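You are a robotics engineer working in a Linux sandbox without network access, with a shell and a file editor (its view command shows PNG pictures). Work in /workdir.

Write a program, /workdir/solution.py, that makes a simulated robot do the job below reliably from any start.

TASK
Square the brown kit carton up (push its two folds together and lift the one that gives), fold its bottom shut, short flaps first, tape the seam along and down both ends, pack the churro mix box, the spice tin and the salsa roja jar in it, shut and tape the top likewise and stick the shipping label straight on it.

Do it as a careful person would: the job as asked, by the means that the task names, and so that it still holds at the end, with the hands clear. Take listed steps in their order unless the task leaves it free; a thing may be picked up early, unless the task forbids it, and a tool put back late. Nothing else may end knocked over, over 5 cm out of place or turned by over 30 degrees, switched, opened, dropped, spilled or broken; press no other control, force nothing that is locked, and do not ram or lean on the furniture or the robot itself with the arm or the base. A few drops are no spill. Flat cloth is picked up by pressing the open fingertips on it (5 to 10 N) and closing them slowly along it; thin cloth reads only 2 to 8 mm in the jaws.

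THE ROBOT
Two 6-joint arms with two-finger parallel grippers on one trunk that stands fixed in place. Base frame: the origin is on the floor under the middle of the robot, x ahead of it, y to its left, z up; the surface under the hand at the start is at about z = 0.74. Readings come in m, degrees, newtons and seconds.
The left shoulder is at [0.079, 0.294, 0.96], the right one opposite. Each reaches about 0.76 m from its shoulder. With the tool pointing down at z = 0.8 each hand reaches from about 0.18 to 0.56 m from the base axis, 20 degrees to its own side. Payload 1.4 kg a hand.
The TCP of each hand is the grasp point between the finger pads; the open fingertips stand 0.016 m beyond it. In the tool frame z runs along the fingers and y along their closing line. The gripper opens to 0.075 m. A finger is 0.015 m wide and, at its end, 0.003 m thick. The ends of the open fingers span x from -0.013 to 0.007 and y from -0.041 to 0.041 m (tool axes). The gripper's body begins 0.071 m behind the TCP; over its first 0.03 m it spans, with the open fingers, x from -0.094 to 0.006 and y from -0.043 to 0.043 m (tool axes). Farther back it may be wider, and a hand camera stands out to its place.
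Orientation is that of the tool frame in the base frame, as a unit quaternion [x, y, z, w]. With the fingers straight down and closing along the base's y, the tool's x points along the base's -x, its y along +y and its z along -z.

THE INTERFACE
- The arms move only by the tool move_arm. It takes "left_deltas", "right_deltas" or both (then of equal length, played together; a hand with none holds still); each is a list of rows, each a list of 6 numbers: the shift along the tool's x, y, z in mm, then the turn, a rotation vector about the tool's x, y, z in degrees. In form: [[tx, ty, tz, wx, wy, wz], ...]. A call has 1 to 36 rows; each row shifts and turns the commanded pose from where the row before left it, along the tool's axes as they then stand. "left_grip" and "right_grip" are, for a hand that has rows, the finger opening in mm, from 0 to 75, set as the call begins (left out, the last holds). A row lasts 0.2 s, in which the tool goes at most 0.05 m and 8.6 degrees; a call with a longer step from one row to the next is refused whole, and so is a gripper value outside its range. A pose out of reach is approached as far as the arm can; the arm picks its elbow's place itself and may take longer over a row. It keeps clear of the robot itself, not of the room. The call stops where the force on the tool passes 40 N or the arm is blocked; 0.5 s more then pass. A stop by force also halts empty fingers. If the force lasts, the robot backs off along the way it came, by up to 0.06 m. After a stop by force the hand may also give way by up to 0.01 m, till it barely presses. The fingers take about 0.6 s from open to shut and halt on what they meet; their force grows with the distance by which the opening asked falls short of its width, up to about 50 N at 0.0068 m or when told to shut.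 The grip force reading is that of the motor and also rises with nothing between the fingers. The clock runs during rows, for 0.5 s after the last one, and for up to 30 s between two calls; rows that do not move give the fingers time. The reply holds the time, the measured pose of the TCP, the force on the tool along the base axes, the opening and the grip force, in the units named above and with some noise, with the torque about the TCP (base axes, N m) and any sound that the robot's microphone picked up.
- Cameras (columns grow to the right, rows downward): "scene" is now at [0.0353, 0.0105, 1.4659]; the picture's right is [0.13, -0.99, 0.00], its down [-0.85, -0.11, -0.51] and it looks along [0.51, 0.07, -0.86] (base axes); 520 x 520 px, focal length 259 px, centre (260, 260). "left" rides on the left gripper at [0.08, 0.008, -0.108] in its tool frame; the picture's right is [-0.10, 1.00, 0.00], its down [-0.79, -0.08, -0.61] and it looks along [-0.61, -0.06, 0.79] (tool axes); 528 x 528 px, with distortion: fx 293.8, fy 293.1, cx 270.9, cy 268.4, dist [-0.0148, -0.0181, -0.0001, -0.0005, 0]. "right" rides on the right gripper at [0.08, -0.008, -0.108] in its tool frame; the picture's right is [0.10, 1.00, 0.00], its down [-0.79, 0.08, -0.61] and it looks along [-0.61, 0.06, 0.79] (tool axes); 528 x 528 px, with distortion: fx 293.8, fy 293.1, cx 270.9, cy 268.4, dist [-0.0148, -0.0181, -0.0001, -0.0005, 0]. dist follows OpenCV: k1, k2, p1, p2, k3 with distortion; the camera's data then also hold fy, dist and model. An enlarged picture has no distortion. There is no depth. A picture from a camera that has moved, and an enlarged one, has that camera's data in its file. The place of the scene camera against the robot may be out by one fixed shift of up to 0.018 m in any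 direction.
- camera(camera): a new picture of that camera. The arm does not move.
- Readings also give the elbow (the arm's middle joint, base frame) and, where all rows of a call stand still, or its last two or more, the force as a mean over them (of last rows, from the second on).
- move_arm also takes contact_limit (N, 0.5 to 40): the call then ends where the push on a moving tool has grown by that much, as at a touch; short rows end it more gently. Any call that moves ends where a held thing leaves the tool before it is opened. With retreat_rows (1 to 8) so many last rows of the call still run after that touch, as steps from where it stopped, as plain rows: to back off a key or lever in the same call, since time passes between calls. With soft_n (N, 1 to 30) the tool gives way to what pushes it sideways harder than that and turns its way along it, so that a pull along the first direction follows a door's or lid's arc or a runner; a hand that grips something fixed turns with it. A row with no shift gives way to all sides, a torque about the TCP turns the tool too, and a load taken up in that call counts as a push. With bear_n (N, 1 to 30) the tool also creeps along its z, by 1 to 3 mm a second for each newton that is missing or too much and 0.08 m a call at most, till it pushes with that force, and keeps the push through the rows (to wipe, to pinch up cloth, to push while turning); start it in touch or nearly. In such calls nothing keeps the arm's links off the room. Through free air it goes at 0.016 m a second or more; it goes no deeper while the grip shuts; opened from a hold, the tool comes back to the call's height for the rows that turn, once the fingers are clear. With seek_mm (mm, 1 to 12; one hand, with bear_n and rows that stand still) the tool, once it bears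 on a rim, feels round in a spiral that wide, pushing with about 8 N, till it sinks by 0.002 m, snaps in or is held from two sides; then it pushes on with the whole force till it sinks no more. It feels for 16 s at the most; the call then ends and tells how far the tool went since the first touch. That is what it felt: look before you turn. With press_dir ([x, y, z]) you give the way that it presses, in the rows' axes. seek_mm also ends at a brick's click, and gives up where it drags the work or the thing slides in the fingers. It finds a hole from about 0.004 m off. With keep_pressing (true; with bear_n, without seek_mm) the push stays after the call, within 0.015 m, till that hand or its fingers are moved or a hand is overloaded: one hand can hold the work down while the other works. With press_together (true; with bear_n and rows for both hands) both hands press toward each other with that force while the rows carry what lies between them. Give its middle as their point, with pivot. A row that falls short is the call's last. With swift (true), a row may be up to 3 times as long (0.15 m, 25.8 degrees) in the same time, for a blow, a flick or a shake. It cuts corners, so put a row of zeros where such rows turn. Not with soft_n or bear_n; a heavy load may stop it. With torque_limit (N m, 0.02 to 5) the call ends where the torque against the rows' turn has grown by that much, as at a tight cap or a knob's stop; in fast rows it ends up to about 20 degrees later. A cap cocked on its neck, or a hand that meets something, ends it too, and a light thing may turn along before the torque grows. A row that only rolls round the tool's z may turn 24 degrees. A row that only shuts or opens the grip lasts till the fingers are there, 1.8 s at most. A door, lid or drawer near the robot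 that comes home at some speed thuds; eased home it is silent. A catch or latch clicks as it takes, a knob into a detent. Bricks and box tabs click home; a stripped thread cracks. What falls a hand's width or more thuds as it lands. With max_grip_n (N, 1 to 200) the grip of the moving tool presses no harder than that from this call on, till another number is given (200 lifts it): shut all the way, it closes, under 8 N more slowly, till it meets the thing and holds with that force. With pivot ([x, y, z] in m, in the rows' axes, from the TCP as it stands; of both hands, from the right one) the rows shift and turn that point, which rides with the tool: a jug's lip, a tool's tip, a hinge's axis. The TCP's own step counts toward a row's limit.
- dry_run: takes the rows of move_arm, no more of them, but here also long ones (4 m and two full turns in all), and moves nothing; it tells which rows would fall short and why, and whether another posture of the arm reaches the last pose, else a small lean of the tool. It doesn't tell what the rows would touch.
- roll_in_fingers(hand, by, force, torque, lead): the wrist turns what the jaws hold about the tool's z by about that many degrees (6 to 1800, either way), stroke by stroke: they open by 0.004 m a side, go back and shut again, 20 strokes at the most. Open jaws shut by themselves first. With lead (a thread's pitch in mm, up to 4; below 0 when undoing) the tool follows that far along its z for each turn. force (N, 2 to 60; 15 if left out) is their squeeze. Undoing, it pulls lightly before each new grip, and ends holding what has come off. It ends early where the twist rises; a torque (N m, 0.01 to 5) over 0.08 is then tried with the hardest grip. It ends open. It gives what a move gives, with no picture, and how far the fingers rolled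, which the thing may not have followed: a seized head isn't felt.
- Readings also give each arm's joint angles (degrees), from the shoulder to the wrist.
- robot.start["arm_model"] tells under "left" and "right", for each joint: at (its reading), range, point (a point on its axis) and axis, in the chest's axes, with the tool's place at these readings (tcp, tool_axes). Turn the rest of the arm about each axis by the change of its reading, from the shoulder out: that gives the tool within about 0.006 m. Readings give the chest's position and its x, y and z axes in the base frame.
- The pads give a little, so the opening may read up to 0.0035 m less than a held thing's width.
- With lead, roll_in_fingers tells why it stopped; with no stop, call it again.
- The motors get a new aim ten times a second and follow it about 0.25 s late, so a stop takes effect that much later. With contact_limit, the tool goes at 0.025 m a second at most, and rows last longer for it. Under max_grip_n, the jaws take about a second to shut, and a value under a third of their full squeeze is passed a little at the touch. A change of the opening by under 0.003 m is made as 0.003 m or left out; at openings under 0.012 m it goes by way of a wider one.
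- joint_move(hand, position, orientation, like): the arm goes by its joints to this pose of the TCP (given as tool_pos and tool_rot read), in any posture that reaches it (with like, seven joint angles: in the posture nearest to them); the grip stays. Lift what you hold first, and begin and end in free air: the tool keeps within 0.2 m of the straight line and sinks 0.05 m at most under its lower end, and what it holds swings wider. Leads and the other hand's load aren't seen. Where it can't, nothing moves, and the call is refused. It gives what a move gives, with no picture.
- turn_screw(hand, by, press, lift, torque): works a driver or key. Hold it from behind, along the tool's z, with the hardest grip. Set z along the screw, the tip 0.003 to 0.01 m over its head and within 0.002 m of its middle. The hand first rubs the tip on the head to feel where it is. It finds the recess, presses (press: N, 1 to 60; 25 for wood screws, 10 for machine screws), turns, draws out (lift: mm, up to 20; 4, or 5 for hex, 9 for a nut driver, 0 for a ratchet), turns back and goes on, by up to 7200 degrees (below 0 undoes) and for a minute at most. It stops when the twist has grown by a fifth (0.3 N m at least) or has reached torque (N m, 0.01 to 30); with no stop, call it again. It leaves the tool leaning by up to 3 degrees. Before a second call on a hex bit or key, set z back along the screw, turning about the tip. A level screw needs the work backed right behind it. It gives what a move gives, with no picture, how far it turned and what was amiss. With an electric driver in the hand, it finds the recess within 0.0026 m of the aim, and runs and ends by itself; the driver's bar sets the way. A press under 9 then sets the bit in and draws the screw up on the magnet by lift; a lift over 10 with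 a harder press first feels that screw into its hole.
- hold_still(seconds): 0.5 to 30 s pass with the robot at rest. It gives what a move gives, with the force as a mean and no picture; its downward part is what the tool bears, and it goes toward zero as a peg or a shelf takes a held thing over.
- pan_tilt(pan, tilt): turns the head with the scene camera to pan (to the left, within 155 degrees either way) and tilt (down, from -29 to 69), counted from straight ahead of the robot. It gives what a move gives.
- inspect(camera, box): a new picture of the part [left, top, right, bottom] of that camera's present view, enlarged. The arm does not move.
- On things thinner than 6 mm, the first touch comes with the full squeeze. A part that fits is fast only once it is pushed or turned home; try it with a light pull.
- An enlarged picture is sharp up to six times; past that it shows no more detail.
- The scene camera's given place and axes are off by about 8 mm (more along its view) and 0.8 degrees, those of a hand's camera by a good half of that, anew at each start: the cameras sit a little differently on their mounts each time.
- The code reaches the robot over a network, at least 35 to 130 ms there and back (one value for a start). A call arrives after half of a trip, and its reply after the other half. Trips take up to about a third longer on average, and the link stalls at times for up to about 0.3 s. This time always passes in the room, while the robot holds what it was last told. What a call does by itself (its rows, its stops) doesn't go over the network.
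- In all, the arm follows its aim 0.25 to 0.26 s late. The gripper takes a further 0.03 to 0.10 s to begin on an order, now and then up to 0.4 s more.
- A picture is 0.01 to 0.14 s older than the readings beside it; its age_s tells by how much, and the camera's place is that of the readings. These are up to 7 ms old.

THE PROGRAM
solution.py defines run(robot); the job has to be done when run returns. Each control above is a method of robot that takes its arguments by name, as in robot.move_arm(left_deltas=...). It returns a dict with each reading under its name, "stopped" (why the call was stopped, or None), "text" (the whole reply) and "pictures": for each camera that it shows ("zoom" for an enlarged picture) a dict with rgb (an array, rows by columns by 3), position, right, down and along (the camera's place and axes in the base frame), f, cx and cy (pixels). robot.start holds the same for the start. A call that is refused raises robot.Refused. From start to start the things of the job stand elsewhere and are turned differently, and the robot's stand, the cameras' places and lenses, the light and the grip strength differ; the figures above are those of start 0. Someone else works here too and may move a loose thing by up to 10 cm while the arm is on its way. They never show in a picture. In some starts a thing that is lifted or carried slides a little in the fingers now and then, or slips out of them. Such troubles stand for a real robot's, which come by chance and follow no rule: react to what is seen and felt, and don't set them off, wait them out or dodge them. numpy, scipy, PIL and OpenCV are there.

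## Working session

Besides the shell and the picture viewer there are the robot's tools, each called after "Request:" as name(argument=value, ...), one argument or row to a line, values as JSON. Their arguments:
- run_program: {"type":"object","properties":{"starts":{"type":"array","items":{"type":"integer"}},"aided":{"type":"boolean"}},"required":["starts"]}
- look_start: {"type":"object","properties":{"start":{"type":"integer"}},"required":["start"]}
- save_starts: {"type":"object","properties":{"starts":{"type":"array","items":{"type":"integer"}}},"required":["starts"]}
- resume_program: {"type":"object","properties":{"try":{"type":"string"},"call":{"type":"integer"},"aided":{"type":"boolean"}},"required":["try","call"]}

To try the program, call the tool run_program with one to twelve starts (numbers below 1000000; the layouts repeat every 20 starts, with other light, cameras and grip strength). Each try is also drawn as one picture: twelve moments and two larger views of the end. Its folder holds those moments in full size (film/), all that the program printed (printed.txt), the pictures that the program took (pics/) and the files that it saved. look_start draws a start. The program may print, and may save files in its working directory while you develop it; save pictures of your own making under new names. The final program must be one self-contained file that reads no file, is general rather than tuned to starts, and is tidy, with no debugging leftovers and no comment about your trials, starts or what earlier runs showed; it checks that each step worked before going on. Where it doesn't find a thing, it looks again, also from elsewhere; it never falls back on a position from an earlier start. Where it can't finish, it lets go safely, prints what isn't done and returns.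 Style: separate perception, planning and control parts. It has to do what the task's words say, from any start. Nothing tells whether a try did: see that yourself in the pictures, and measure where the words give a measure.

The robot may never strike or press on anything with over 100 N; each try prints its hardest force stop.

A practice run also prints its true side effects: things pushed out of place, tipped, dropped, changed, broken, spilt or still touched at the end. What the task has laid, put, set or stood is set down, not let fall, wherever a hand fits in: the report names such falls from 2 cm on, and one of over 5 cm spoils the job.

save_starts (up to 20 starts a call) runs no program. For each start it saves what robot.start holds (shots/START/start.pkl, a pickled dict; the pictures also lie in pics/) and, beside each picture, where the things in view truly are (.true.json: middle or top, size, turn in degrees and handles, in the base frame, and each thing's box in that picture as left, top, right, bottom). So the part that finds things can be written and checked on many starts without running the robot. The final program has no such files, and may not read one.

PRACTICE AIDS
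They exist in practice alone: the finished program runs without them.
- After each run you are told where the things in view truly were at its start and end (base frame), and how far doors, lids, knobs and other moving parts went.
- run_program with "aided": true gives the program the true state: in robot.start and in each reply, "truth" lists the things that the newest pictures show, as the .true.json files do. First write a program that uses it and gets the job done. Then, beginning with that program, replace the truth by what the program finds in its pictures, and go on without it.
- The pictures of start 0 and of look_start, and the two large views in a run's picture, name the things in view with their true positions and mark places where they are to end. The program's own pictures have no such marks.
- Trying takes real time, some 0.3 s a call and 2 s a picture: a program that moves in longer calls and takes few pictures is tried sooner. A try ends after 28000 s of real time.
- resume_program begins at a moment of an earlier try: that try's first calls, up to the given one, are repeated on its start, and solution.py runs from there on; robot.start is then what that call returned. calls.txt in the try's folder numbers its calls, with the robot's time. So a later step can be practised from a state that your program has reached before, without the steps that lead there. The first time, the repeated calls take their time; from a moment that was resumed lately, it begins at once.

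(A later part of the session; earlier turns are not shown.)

```bash
cd /workdir; wc -l src/*.py; cat src/00_geometry.py src/10_arm.py src/20_things.py
```

```text
   119 src/00_geometry.py
   134 src/10_arm.py
   122 src/20_things.py
   299 src/30_vision.py
   119 src/35_find.py
   114 src/40_calibration.py
   172 src/50_room.py
   128 src/52_handling.py
   445 src/54_carton.py
   125 src/56_packing.py
    85 src/58_places.py
   278 src/60_rig.py
   223 src/70_bench.py
   100 src/75_roller.py
   615 src/80_job.py
    16 src/90_run.py
  3094 total
"""Sets up, packs, tapes and labels the kit carton with two arms.

Lengths are in metres, angles in degrees, poses are 4 x 4 matrices in the base frame.
"""
import contextlib
import heapq
import itertools

import cv2
import numpy as np
from scipy.optimize import least_squares
from scipy.spatial.transform import Rotation

# ======================================================================================
# Geometry
# ======================================================================================

X, Y, Z = np.eye(3)
CORNERS = np.array(list(itertools.product((-1., 1.), repeat=3)))


class Failure(Exception):
    """A step could not be planned or did not work."""


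def unit(v):
    v = np.asarray(v, float)
    return v / np.linalg.norm(v, axis=-1, keepdims=True)


def cos(angle):
    return np.cos(np.radians(angle))


def sin(angle):
    return np.sin(np.radians(angle))


def wrap(angle, period=360):
    return (angle + period / 2) % period - period / 2


def heading(angle):
    return np.array([cos(angle), sin(angle), 0.])


def azimuth(v):
    return np.degrees(np.arctan2(v[1], v[0]))


def turn(vector):
    """Rotation matrix of a rotation vector."""
    return cv2.Rodrigues(np.radians(np.asarray(vector, float)))[0]


def rot(axis, angle):
    return turn(unit(axis) * angle)


def rotation_vector(R):
    return np.degrees(Rotation.from_matrix(R).as_rotvec())


def frame(z, x):
    """Axes with the given z, and x as near to the given one as can be."""
    z = unit(z)
    x = unit(x - z * (x @ z))
    return np.c_[x, np.cross(z, x), z]


def pose(p, R=np.eye(3)):
    T = np.eye(4)
    T[:3, :3], T[:3, 3] = R, p
    return T


def planar(x, y, yaw, z):
    return pose([x, y, z], rot(Z, yaw))


def inv(T):
    return pose(-T[:3, :3].T @ T[:3, 3], T[:3, :3].T)


def apply(T, points):
    return np.asarray(points, float) @ T[:3, :3].T + T[:3, 3]


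def shifted(T, d):
    return pose(T[:3, 3] + d, T[:3, :3])


def backed(T, distance):
    """A tool pose drawn back along its fingers."""
    return shifted(T, -distance * T[:3, 2])


def about(point, axis, angle):
    R = rot(axis, angle)
    return pose(point - R @ point, R)


def placed(R, local, point):
    """The pose with axes R that has its own point `local` at `point`."""
    return pose(point - R @ local, R)


def between(A, B, t):
    R = A[:3, :3] @ turn(t * rotation_vector(A[:3, :3].T @ B[:3, :3]))
    return pose(A[:3, 3] * (1 - t) + B[:3, 3] * t, R)


def gap(A, B):
    """Distance and angle between two poses."""
    return np.linalg.norm(A[:3, 3] - B[:3, 3]), np.linalg.norm(rotation_vector(A[:3, :3].T @ B[:3, :3]))


def apply_all(poses, point):
    return poses[..., :3, :3] @ point + poses[..., :3, 3]


# ======================================================================================
# The arms: kinematics and shape
# ======================================================================================

HANDS = LEFT, RIGHT = "left", "right"
SIDE = {LEFT: 1, RIGHT: -1}
OTHER = {LEFT: RIGHT, RIGHT: LEFT}
LIMITS = np.array([[-148, 173], [-88, 118], [2, 175], [-88, 88], [2, 178], [-118, 118.]])
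STIFFNESS = np.array([80, 80, 80, 10, 10, 10.])  # of the joints, N m / rad
UPPER_ARM, FOREARM, FOREARM_RISE, WRIST, HAND, HAND_OFFSET = .264, .245, .06, .074, .1663, .044
OPEN = .075


def chain(hand, q):
    """Tool pose, joint places and joint axes for joint angles of shape (..., 6)."""
    s = SIDE[hand]
    q1, q2, q3, q4, q5, q6 = np.moveaxis(np.radians(q), -1, 0)[..., None]
    out = np.cos(q1) * X - s * np.sin(q1) * Y
    across = np.cos(q1) * Y + s * np.sin(q1) * X
    base = np.array([.06, .3 * s, .96]) + 0 * out
    shoulder = base + .02 * out
    elbow = shoulder + UPPER_ARM * (np.sin(q2) * out + np.cos(q2) * Z)
    c, d = np.sin(q2 + q3), -np.cos(q2 + q3)
    cuff = elbow + FOREARM * (c * out - d * Z) + FOREARM_RISE * (d * out + c * Z)
    c, d = np.sin(q2 + q3 + q4), -np.cos(q2 + q3 + q4)
    ahead, under = c * out - d * Z, -d * out - c * Z
    wrist = cuff + WRIST * ahead
    z = ahead * np.sin(q5) - s * across * np.cos(q5)
    x = under * np.cos(q6) - s * np.cross(z, under) * np.sin(q6)
    T = np.zeros(out.shape[:-1] + (4, 4))
    T[..., :3, :] = np.stack([x, np.cross(z, x), z, wrist + HAND * z + HAND_OFFSET * x], -1)
    T[..., 3, 3] = 1
    places = np.stack([base, shoulder, elbow, cuff, wrist, wrist], -2)
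    axes = np.stack([-s * Z + 0 * out, across, across, across, -s * under, -s * z], -2)
    return T, places, axes


def forward(hand, q):
    return chain(hand, q)[0]


def inverse(hand, T):
    """Joint angles for tool poses (..., 4, 4) and their margin to the limits (negative: out of reach)."""
    s = SIDE[hand]
    T = np.asarray(T)
    x, z = T[..., :3, 0], T[..., :3, 2]
    w = T[..., :3, 3] - HAND * z - HAND_OFFSET * x - [.06, .3 * s, .96]
    out = unit(w * [1, 1, 0])
    across = np.cross(Z, out)
    pitch = np.arctan2(-z[..., 2], (z * out).sum(-1))
    pitch = np.where(pitch < -1.75, pitch + 2 * np.pi, pitch)
    r = (w * out).sum(-1) - .02 - WRIST * np.cos(pitch)
    h = w[..., 2] + WRIST * np.sin(pitch)
    a, b, d = UPPER_ARM, np.hypot(FOREARM, FOREARM_RISE), np.hypot(r, h)
    bend = np.arccos(np.clip((d * d - a * a - b * b) / (2 * a * b), -1, 1))
    q2 = np.arctan2(r, h) - np.arctan2(b * np.sin(bend), a + b * np.cos(bend))
    q3 = bend + np.arctan2(FOREARM_RISE, FOREARM)
    under = -np.sin(pitch)[..., None] * out - np.cos(pitch)[..., None] * Z
    q = np.degrees(np.stack([
        -s * np.arctan2(out[..., 1], out[..., 0]), q2, q3, pitch - q2 - q3 + np.pi / 2,
        np.pi / 2 + s * np.arcsin(np.clip((z * across).sum(-1), -1, 1)),
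        -s * np.arctan2((x * np.cross(z, under)).sum(-1), (x * under).sum(-1))], -1))
    margin = np.minimum(q - LIMITS[:, 0], LIMITS[:, 1] - q).min(-1)
    return q, np.minimum(margin, np.degrees(bend) - 12 - 1000 * np.maximum(d - a - b, 0))


def reaching(hand, T):
    """The joint angles for a pose that is in reach or nearly so."""
    q = np.clip(inverse(hand, T)[0], *LIMITS.T)
    if (np.array(gap(forward(hand, q), T)) > [.025, 12]).any():
        raise Failure(f"a pose is out of the {hand} arm's reach")
    return q


def jacobian(hand, q, local):
    """How a point of the tool moves with the joints (..., 3, 6), per radian."""
    T, places, axes = chain(hand, q)
    return np.swapaxes(np.cross(axes, apply_all(T, local)[..., None, :] - places), -1, -2)


def give(hand, q, local, force):
    """The angles by which the soft joints yield when a point of the tool exerts a force."""
    return np.degrees((jacobian(hand, q, local) * np.asarray(force)[..., None]).sum(-2) / STIFFNESS)


def straining(hand, q, local, force):
    """The give for as much of a force as the arm can exert without counting as blocked, and that share of the force."""
    yielding = give(hand, q, local, force)
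    A, B = forward(hand, q), forward(hand, q + yielding)
    distance = np.linalg.norm(A[..., :3, 3] - B[..., :3, 3], axis=-1)
    angle = np.degrees(np.arccos(np.clip(((A * B)[..., :3, :3].sum((-1, -2)) - 1) / 2, -1, 1)))
    excess = np.max([distance / .135, angle / 24, (distance - .0027 * np.linalg.norm(force, axis=-1)) / .07], 0)
    share = 1 / np.maximum(excess, 1)
    return share[..., None] * yielding, share


def compliance(hand, q, local):
    """How far a point of the tool gives way to a force (3 x 3, m / N)."""
    J = jacobian(hand, q, local)
    return J / STIFFNESS @ J.T


def fingertip(width=0., finger=0):
    """The end of one finger (1 or -1), or the middle between both (0), in the tool frame."""
    return np.array([-.002, finger * (width / 2 + .0015), .016])


def finger_edges(width):
    """Points along the edges of both fingers, in the tool frame."""
    return np.array([(x, f * (width / 2 + y), .016 - back) for back in np.arange(0, .066, .002) for f in (-1, 1)
                     for x in (.005, -.008 - 1.3 * back) for y in (0, .003 + .3 * back)])


def hand_balls(width):
    """The hand as balls (x, y, z, radius) in the tool frame."""
    slices = [(.013, .003, (.002, -.005)), (.002, .005, (0, -.01, -.021)),
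              (-.012, .007, (-.002, -.014, -.026, -.037)), (-.028, .0105, (-.005, -.022, -.039, -.055)),
              (-.048, .015, (-.01, -.033, -.056, -.079))]
    balls = [(x, f * (width / 2 + r - .001), z, r) for z, r, xs in slices for x in xs for f in (-1, 1)]
    balls += [(x, y, -.085, .021) for x in (-.075, -.044, -.013) for y in (-.024, .024)]
    balls += [(x, 0, -.064, .016) for x in (-.078, -.044, -.01)] + [(-.044, 0, z, .035) for z in (-.12, -.145, -.17)]
    return np.array(balls + [(.08, 0, -.115, .019)] + [(x, 0, -.12, .011) for x in (.01, .031, .052)])


def arm_balls(hand, q, tool_balls):
    """Middles (..., n, 3) and radii (n) of the balls of an arm and of what rides on its tool."""
    T, places, axes = chain(hand, q)
    riding = np.einsum("...ij,nj->...ni", T[..., :3, :3], tool_balls[:, :3]) + T[..., None, :3, 3]
    links = [(1, t) for t in (0, .25, .5, .75)] + [(2, t) for t in (0, .2, .4, .6, .8)] + [(3, 0), (3, .5)]
    fixed = np.stack([places[..., k, :] * (1 - t) + places[..., k + 1, :] * t for k, t in links], -2)
    motor = np.stack([places[..., 4, :] + SIDE[hand] * out * axes[..., 4, :] for out in (.04, .072)], -2)
    return np.concatenate([riding, fixed, motor], -2), np.r_[tool_balls[:, 3], [.05] * 9, .042, .04, .038, .038]


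# ======================================================================================
# The things of the job
# ======================================================================================

TABLE = .74

# Carton frame: origin in the middle, x along the seam, y toward the top flaps, z toward the back wall.
LENGTH, BREADTH, BOARD, FLAP = .22, .15, .0037, .075
LONG_HINGE, SHORT_HINGE = .0507, .047
END = LENGTH / 2 + BOARD
FLANK = BREADTH / 2 + BOARD
LID = LONG_HINGE + BOARD
WALLS = "front", "right", "back", "left"


def carton_panels(corner=90., folds=None):
    """Outer faces (n, 4, 3) of the four walls, then the flaps; folds maps (end, wall) to a flap's angle."""
    slant = BREADTH / 2 * np.array([cos(corner), 0, sin(corner)])
    posts = [-LENGTH / 2 * X - slant, LENGTH / 2 * X - slant, LENGTH / 2 * X + slant, -LENGTH / 2 * X + slant]
    walls, flaps = [], []
    for k, wall in enumerate(WALLS):
        along = unit(posts[(k + 1) % 4] - posts[k])
        out = np.cross(Y, along)
        a, b = posts[k], posts[(k + 1) % 4]
        hinge = (SHORT_HINGE if k % 2 else LONG_HINGE) * Y
        walls.append(np.array([a - hinge, b - hinge, b + hinge, a + hinge]) + BOARD * out)
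        a, b = a + .0035 * along, b - .0035 * along
        for end in (-1, 1):
            angle = (folds or {}).get((end, wall), 0)
            reach = FLAP * (end * Y * cos(angle) - out * sin(angle))
            face = BOARD * (out * cos(angle) + end * Y * sin(angle))
            flaps.append(np.array([a, b, b + reach, a + reach]) + end * hinge + face)
    return np.array(walls + flaps)


FLAT = 2.  # the corner angle of the carton as it is delivered
LYING, ON_FLAPS, ON_BOTTOM = "lying", "on its open flaps", "on its shut bottom"
SHORT, LONG = ("left", "right"), ("front", "back")


class Carton:
    """The carton on the table. Lying, its place is that of its front wall; standing, end 1 is whichever is up.

    short and long are the angles of the flaps at end 1, base is that of all flaps at the other end.
    """

    def __init__(self, place, stance=LYING, corner=90., short=0., long=0., base=0.):
        self.place, self.stance, self.corner = np.array(place, float), stance, corner
        self.short, self.long = np.broadcast_to(short, 2), np.broadcast_to(long, 2)
        self.base = 90. if stance == ON_BOTTOM else base
        self.loose = self.base < 45 and self.long.min() < 45
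        self.ground = planar(*place, TABLE)  # x along the seam, to the robot's right
        if stance == LYING:
            self.T = self.ground @ pose(BOARD * Z + BREADTH / 2 * np.array([cos(corner), 0, sin(corner)]))
        else:
            self.T = self.ground @ pose((LID if stance == ON_BOTTOM else LONG_HINGE + FLAP) * Z, rot(X, 90))
        self.lid = planar(*place, self.T[2, 3] + LONG_HINGE)

    def but(self, **changes):
        state = {name: getattr(self, name) for name in ("place", "stance", "corner", "short", "long", "base")}
        return Carton(**{**state, **changes})

    def faces(self):
        folds = {(1, wall): angle for wall, angle in zip(SHORT + LONG, (*self.short, *self.long))}
        folds.update({(-1, wall): self.base for wall in WALLS})
        return apply(self.T, carton_panels(self.corner, folds))

    def off(self, place):
        """How far it is from a place; a degree counts as two millimetres."""
        return np.linalg.norm((self.place - place) * [1, 1, .002])


def block(size, middle=(0, 0, 0)):
    """The faces of a box."""
    faces = [(0, 1, 3, 2), (4, 5, 7, 6), (0, 1, 5, 4), (2, 3, 7, 6), (0, 2, 6, 4), (1, 3, 7, 5)]
    return (CORNERS * size / 2 + middle)[np.array(faces)]


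def drum(radius, height, middle=(0, 0, 0), sides=16):
    """An upright cylinder made of rectangles."""
    rim = np.array([radius * heading(360 * k / sides) for k in range(sides)]) + middle
    a, b, up = rim, np.roll(rim, -1, 0), height / 2 * Z
    lid = np.stack([a, b, np.roll(a, sides // 2, 0), np.roll(b, sides // 2, 0)], 1)[:sides // 2] + up
    return np.concatenate([np.stack([a - up, b - up, b + up, a + up], 1), lid])


BOX, TIN, JAR, GUN, LABEL, LEAFLET = "churro mix box", "spice tin", "salsa roja jar", "tape gun", "label", "leaflet"
GOODS = {BOX: np.array([.105, .052, .038]), TIN: np.array([.08, .05, .032]), JAR: np.array([.054, .054, .041])}

# Gun frame: origin in the middle of the handle, x toward the roller, y toward the roll's side.
ROLLER, ROLLER_RADIUS = np.array([.235, -.035, 0]), .012
ROLL, ROLL_RADIUS = np.array([.132, .026, 0]), .055
HUB, HUB_RADIUS = ROLL + .025 * Z, .036  # the red disc in the roll

# Label frame: y along the long side; the end at -y overhangs the feeder.
LABEL_SIZE = np.array([.076, .114, 0])
FEEDER_SIZE, FEEDER_MIDDLE = np.array([.12, .118, .075]), np.array([0, .026, -.0375])

LEAFLET_SIZE, LEAFLET_LEAN = (.42, .3), 15

# What each thing looks like (faces in its own frame), and the height of that frame when it rests.
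SHAPES = {
    BOX: (block(GOODS[BOX] - .0015), TABLE + .019),
    TIN: (block(GOODS[TIN] - [.002, .002, .005]), TABLE + .016),
    JAR: (drum(.0265, .037, .001 * Z), TABLE + .0205),
    GUN: (np.concatenate([block(np.array([.128, .021, .03]), .007 * X), drum(ROLL_RADIUS, .046, ROLL)]), TABLE + .029),
    LABEL: (block(LABEL_SIZE)[4:5], TABLE + .075),
}


def resting(name, x, y, yaw):
    return planar(x, y, yaw, SHAPES[name][1])


def place_of(T):
    return np.array([T[0, 3], T[1, 3], azimuth(T[:3, 0])])


def gripped_width(name):
    return (.022 if name == GUN else GOODS[name][1]) - .001
```

```bash
cd /workdir; cat src/50_room.py src/52_handling.py
```

```text
# ======================================================================================
# Planning: clearance and routes
# ======================================================================================

NO_BALLS = np.zeros((0, 4))
PEDESTAL = [(pose([0, 0, .9]), np.array([.06, .06, .6])), (pose([.03, .01, 1.5]), np.array([.09, .12, .09]))]


class Aim:
    """A tool pose, with the force that a point of the tool is to exert there."""

    def __init__(self, T, force=(0, 0, 0), at=fingertip()):
        self.T, self.force, self.at = T, np.array(force, float), at

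    def toward(self, other, t):
        return Aim(between(self.T, other.T, t), self.force * (1 - t) + other.force * t, other.at)


def solid(T, size, middle=(0, 0, 0)):
    """An obstacle: a pose and half sizes."""
    return T @ pose(middle), np.asarray(size) / 2


def sheets(faces):
    """Obstacles for boards with these faces."""
    solids = []
    for a, b, c, d in faces:
        axes = frame(np.cross(b - a, d - a), b - a)
        solids.append(solid(pose((a + c) / 2, axes), [np.linalg.norm(b - a), np.linalg.norm(d - a), BOARD]))
    return solids


UNKNOWN = [solid(pose([.7, -.1, TABLE]), [1.1, 2.2, .16]), solid(pose([.9, -.2, TABLE]), [.5, 1., .62])]


def leaflet_solids(place):
    foot = planar(*place, TABLE) @ pose([0, 0, 0], rot(X, -LEAFLET_LEAN))
    return [solid(foot, [LEAFLET_SIZE[0], .06, LEAFLET_SIZE[1]], [0, .03, LEAFLET_SIZE[1] / 2])]


def thing_solids(name, T):
    if name == GUN:
        return [solid(T, [.12, .022, .034]), solid(T, [.1, .1, .058], ROLL), solid(T, [.075, .06, .058], [.21, -.02, 0]),
                solid(T, [.07, .05, .01], [.06, .02, -.024])]
    if name == LABEL:
        return [solid(T, LABEL_SIZE + [0, 0, .004])]
    return [solid(T, GOODS[name])]


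def thing_balls(name, T):
    """A thing as balls, in the frame in which it has the pose T."""
    if name == GUN:
        balls = [(x, 0, 0, .017) for x in (-.045, -.015, .015, .045)]
        balls += [(*(ROLL + .03 * heading(a)), .028) for a in range(0, 360, 45)]
        balls += [(*(p + z * Z), .012) for p in (ROLLER, (.215, -.01, 0), (.195, -.02, 0)) for z in (-.017, 0, .017)]
    else:
        size = LABEL_SIZE + .004 if name == LABEL else GOODS[name]
        radius = size.min() / 2
        balls = [(*((size / 2 - radius) * [x, y, 0]), radius) for x in (-1, 0, 1) for y in (-1, 0, 1)]
    balls = np.array(balls)
    return np.c_[apply(T, balls[:, :3]), balls[:, 3]]


def clearance(middles, radii, solids):
    """The least distance between balls (..., n, 3) and obstacles."""
    least = np.full(middles.shape[:-2], 1.)
    for T, half in solids:
        over = np.abs((middles - T[:3, 3]) @ T[:3, :3]) - half
        distance = np.sqrt((np.maximum(over, 0) ** 2).sum(-1)) + np.minimum(over.max(-1), 0)
        least = np.minimum(least, (distance - radii).min(-1))
    return least


def apart(first, second):
    """The least distance between two sets of balls."""
    (a, a_radii), (b, b_radii) = first, second
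    square = (a * a).sum(-1)[..., :, None] + (b * b).sum(-1)[..., None, :] - 2 * a @ np.swapaxes(b, -1, -2)
    return (np.sqrt(np.maximum(square, 0)) - a_radii[:, None] - b_radii).min((-1, -2))


class Room:
    """The obstacles by name."""

    def __init__(self):
        self.solids = {"table": [solid(pose([.7, -.1, TABLE - .058]), [1.1, 2.2, .1])], "robot": PEDESTAL}

    def without(self, *names):
        return [s for name, solids in self.solids.items() if name not in names for s in solids]


def ease(hand, poses, balls, solids):
    """For tool poses (..., 4, 4): the joints' margin and the clearance of the arm."""
    q, margin = inverse(hand, poses)
    clear = np.full(margin.shape, -1.)
    if (margin > 0).any():
        clear[margin > 0] = clearance(*arm_balls(hand, q[margin > 0], balls), solids)
    return margin, clear


def merit(hand, strokes, balls, solids, enough=.02):
    """For strokes (n, steps, 4, 4): positive where all steps are in reach and clear, 1 where they amply are."""
    strokes = np.asarray(strokes)
    result = np.minimum((inverse(hand, strokes)[1].min(-1) - 3) / 12, 1)
    for part in np.array_split(np.flatnonzero(result > 0), 1 + len(result) * strokes.shape[1] // 2000):
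        if len(part):
            result[part] = np.minimum(result[part], ease(hand, strokes[part], balls, solids)[1].min(-1) / enough)
    return result


def joint_line(hand, a, b, step=.02):
    """Joint angles from a to b, so close that no part of the arm jumps farther than the step."""
    travel = np.radians(np.abs(b - a)) @ [.5, .5, .4, .28, .22, .14]
    return np.linspace(a, b, 2 + int(travel / step))


def find_route(hand, start, goal, balls, solids, other, known=(), ample=.025):
    """Joint waypoints from start to goal that keep clear of the obstacles and of the other arm's balls; known ones are tried too."""
    def room(q):
        own = arm_balls(hand, q, balls)
        return np.minimum(clearance(*own, solids), apart(own, other) - .01)

    ends = np.array([start, goal])
    end_room, end_tools = room(ends), forward(hand, ends)

    def passable(q):
        away = np.linalg.norm(forward(hand, q)[:, None, :3, 3] - end_tools[:, :3, 3], axis=-1)
        return room(q) >= np.minimum((end_room - .003 + .15 * away).min(1), ample)

    if passable(joint_line(hand, start, goal)).all():
        return [start, goal]
    random = np.random.default_rng(0)
    near = [shifted(backed(T, back), up * Z) for T in end_tools for back in (0, .05, .1) for up in (0, .05, .11, .2)]
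    q, margin = inverse(hand, np.array(near))
    nodes = np.vstack([ends, q[margin > 1], rest_angles(hand), *known])
    blocked = set()
    for count in (30, 80, 150):
        mixes = start + (goal - start) * random.uniform(-.1, 1.1, (count, 6)) + random.normal(0, 1, (count, 6)) * [15, 20, 20, 25, 20, 20]
        mixes = np.clip(mixes, LIMITS[:, 0] + 3, LIMITS[:, 1] - 3)
        mixes = mixes[np.abs(inverse(hand, forward(hand, mixes))[0] - mixes).max(1) < .1]
        nodes = np.vstack([nodes, mixes[passable(mixes)]])
        cost = np.linalg.norm((nodes[:, None] - nodes) * [1.5, 1.5, 1.2, .8, .7, .5], axis=-1) + 15
        queue, done = [(cost[0, 1], 0., [0])], set()
        for _ in range(400):
            if not queue:
                break
            _, length, path = heapq.heappop(queue)
            last, leg = path[-1], tuple(path[-2:])
            if last in done or leg in blocked:
                continue
            if len(leg) == 2 and not passable(joint_line(hand, *nodes[list(leg)])).all():
                blocked.add(leg)
                continue
            if last == 1:
                return list(nodes[path])
            done.add(last)
            for k in set(range(len(nodes))) - done:
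                heapq.heappush(queue, (length + cost[last, k] + cost[k, 1] * (k != 1), length + cost[last, k], path + [k]))
    if ample > .02:
        return find_route(hand, start, goal, balls, solids, other, known, .012)
    raise Failure(f"no clear way for the {hand} arm")


def rest_pose(hand):
    """Where a hand waits, out of the way and of the cameras' sight."""
    out = heading(55 * SIDE[hand])
    return pose([.06, .3 * SIDE[hand], 1.03] + .27 * out, frame(-Z + .15 * out, -out))


def rest_angles(hand):
    return inverse(hand, rest_pose(hand))[0]


# ======================================================================================
# Planning: looking, picking and placing
# ======================================================================================

EYE, SIGHT = np.array([.08, 0, -.108]), unit([-.27, 0, 1])  # the hand camera and its freest line of sight
APPROACH = .07
WEIGHTS = {BOX: 1.4, TIN: .7, JAR: 1.4, GUN: 4.5, LABEL: 0}
SQUEEZES = {BOX: 12, TIN: 12, JAR: 15, GUN: 200}


def look_poses(hand, target, solids, count, other=None):
    """Poses on the hand's own side, clear of the other arm, from which it sees the target, with the wrist set most differently."""
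    random = np.random.default_rng(0)
    sights = unit(random.normal(0, .5, (1200, 3)) * [1, 1, 0] - Z)
    poses = np.array([placed(frame(sight, heading(random.uniform(0, 360))) @ frame(SIGHT, X).T, EYE,
                             target - random.uniform(.32, .45) * sight) for sight in sights])
    poses = poses[SIDE[hand] * (poses[:, 1, 3] - target[1]) > 0]
    poses = poses[merit(hand, poses[:, None], hand_balls(OPEN), solids, .04) > .9]
    if other and len(poses):
        poses = poses[apart(arm_balls(hand, inverse(hand, poses)[0], hand_balls(OPEN)), other) > .05]
    if len(poses) < count:
        raise Failure(f"the {hand} hand finds no place to look from")
    wrists = inverse(hand, poses)[0][:, 3:] * [1, 1, .6]
    chosen = [np.linalg.norm(wrists - wrists.mean(0), axis=1).argmin()]
    while len(chosen) < count:
        chosen.append(np.linalg.norm(wrists[:, None] - wrists[chosen], axis=-1).min(1).argmax())
    return poses[sorted(chosen, key=lambda k: wrists[k, 2])]


def gun_grasp(side, lean, roll=0):
    """A grasp on the gun's handle; side 1 has the hand's camera toward the roller."""
    return pose([.04, 0, -.004], rot(X, roll) @ rot(Y, -lean) @ frame(-Z, side * X))


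def grasps(name):
    """Tool poses on a thing, in its frame, and how much each is disliked."""
    if name == GUN:
        choices = [(gun_grasp(side, lean, roll), abs(lean) / 150 + abs(roll) / 25)
                   for side in (-1, 1) for lean in range(-20, 61, 10) for roll in (0, -8, 8, -16, 16)]
    else:
        height = .023 - GOODS[name][2] / 2
        choices = [(pose(height * Z, frame(-Z, heading(yaw)) @ rot(X, roll) @ rot(Y, lean)), abs(lean) / 150 + abs(roll) / 25)
                   for yaw in range(0, 360, 20 if name == JAR else 180) for roll in ((0,) if name == JAR else (-10, 0, 10))
                   for lean in (-45, -30, -15, 0, 12, 24)]
    return np.array([grasp for grasp, _ in choices]), np.array([dislike for _, dislike in choices])


def handling(hand, poses, grips, solids):
    """The merit (poses, grips) of taking or leaving a thing at each pose with each grasp."""
    at = (poses[:, None] @ grips).reshape(-1, 4, 4)
    strokes = np.stack([at, at @ pose(-APPROACH * Z), pose(.04 * Z) @ at], 1)
    return merit(hand, strokes, hand_balls(OPEN), solids, .012).reshape(len(poses), len(grips))


def plan_transfer(name, start, goals, costs, solids, hands=HANDS):
    """The best hand, grasp and goal for carrying a thing from start to one of the goals."""
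    grips, dislikes = grasps(name)
    picks = {hand: handling(hand, start[None], grips, solids)[0] for hand in hands}
    order, best, plan = np.argsort(costs)[:500], -np.inf, None
    for first, hand in itertools.product(range(0, len(order), 25), hands):
        some = order[first:first + 25]
        usable = np.flatnonzero((picks[hand] > 0) & (picks[hand] - dislikes - costs[some[0]] > best))
        if len(usable):
            merits = np.minimum(handling(hand, goals[some], grips[usable], solids), picks[hand][usable])
            scores = np.where(merits > 0, merits - dislikes[usable] - costs[some, None], -np.inf)
            goal, grip = np.unravel_index(scores.argmax(), scores.shape)
            if scores.max() > best:
                best, plan = scores.max(), (hand, grips[usable[grip]], goals[some[goal]])
    if plan is None:
        raise Failure(f"no way to carry the {name}")
    return plan


def balls_at(name, poses):
    balls = thing_balls(name, np.eye(4))
    return balls[:, :3] @ np.swapaxes(poses[..., :3, :3], -1, -2) + poses[..., None, :3, 3], balls[:, 3]


def free_places(name, near, table, solids, swept, reach=.4):
    """Poses on the table at which a thing is clear of the obstacles and of all that will pass."""
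    front, left, right = table
    step, yaws = {GUN: (.04, range(0, 360, 15)), JAR: (.015, [0])}.get(name, (.02, range(0, 360, 30)))
    poses = np.array([resting(name, x, y, yaw) for x in np.arange(front + .04, .68, step) for y in np.arange(left - .04, right, -step)
                      if np.hypot(x - near[0], y - near[1]) < reach for yaw in yaws])
    middles, radii = balls_at(name, poses)
    keep = ((middles[..., :2] - radii[:, None] > [front + .01, right + .01]) & (middles[..., 1:2] + radii[:, None] < left - .01)).all((1, 2))
    keep[keep] = swept.distance(middles[keep], radii) > .012
    keep[keep] = clearance(middles[keep], radii, solids) > .015
    return poses[keep]


class Swept:
    """What will pass over the table: the arms on their strokes (hand, poses, opening), and the carton."""

    def __init__(self, strokes=(), cartons=()):
        self.strokes, self.cartons = list(strokes), list(cartons)

    def __add__(self, other):
        return Swept(self.strokes + other.strokes, self.cartons + other.cartons)

    @staticmethod
    def cells(points):
        return np.round((points[..., :2] - GRID[0, 0, :2]) / GRID_STEP).astype(int)

    def arms(self, wider=0.):
        return [arm_balls(hand, inverse(hand, np.array(poses))[0], hand_balls(width + wider)) for hand, poses, width in self.strokes]

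    def distance(self, middles, radii):
        """How far a thing of these balls (..., n, 3) lies from all that passes lower than its top."""
        top, free = (middles[..., 2] + radii).max(initial=TABLE) + .01, np.ones(GRID.shape[:2], np.uint8)
        for passing, sizes in self.arms(.03):
            sections = sizes ** 2 - np.maximum(passing[..., 2] - top, 0) ** 2
            for (i, j), section in zip(self.cells(passing[sections > 0]), sections[sections > 0]):
                cv2.circle(free, (int(j), int(i)), int(np.sqrt(section) / GRID_STEP + .5), 0, -1)
        for carton in self.cartons:
            cv2.fillConvexPoly(free, cv2.convexHull(self.cells(carton.faces().reshape(-1, 3))[:, ::-1].astype(np.int32)), 0)
        cells = np.clip(self.cells(middles), 0, np.array(free.shape) - 1)
        return (cv2.distanceTransform(free, cv2.DIST_L2, 5)[cells[..., 0], cells[..., 1]] * GRID_STEP - radii).min(-1)

    def room(self, name, poses):
        """The distance of a thing at each of these poses (..., 4, 4)."""
        return self.distance(*balls_at(name, poses))

    def hits(self, name, T):
        return (Swept(cartons=self.cartons).room(name, T) < .004
                or any(clearance(*balls, thing_solids(name, T)).min() < .003 for balls in self.arms()))
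```

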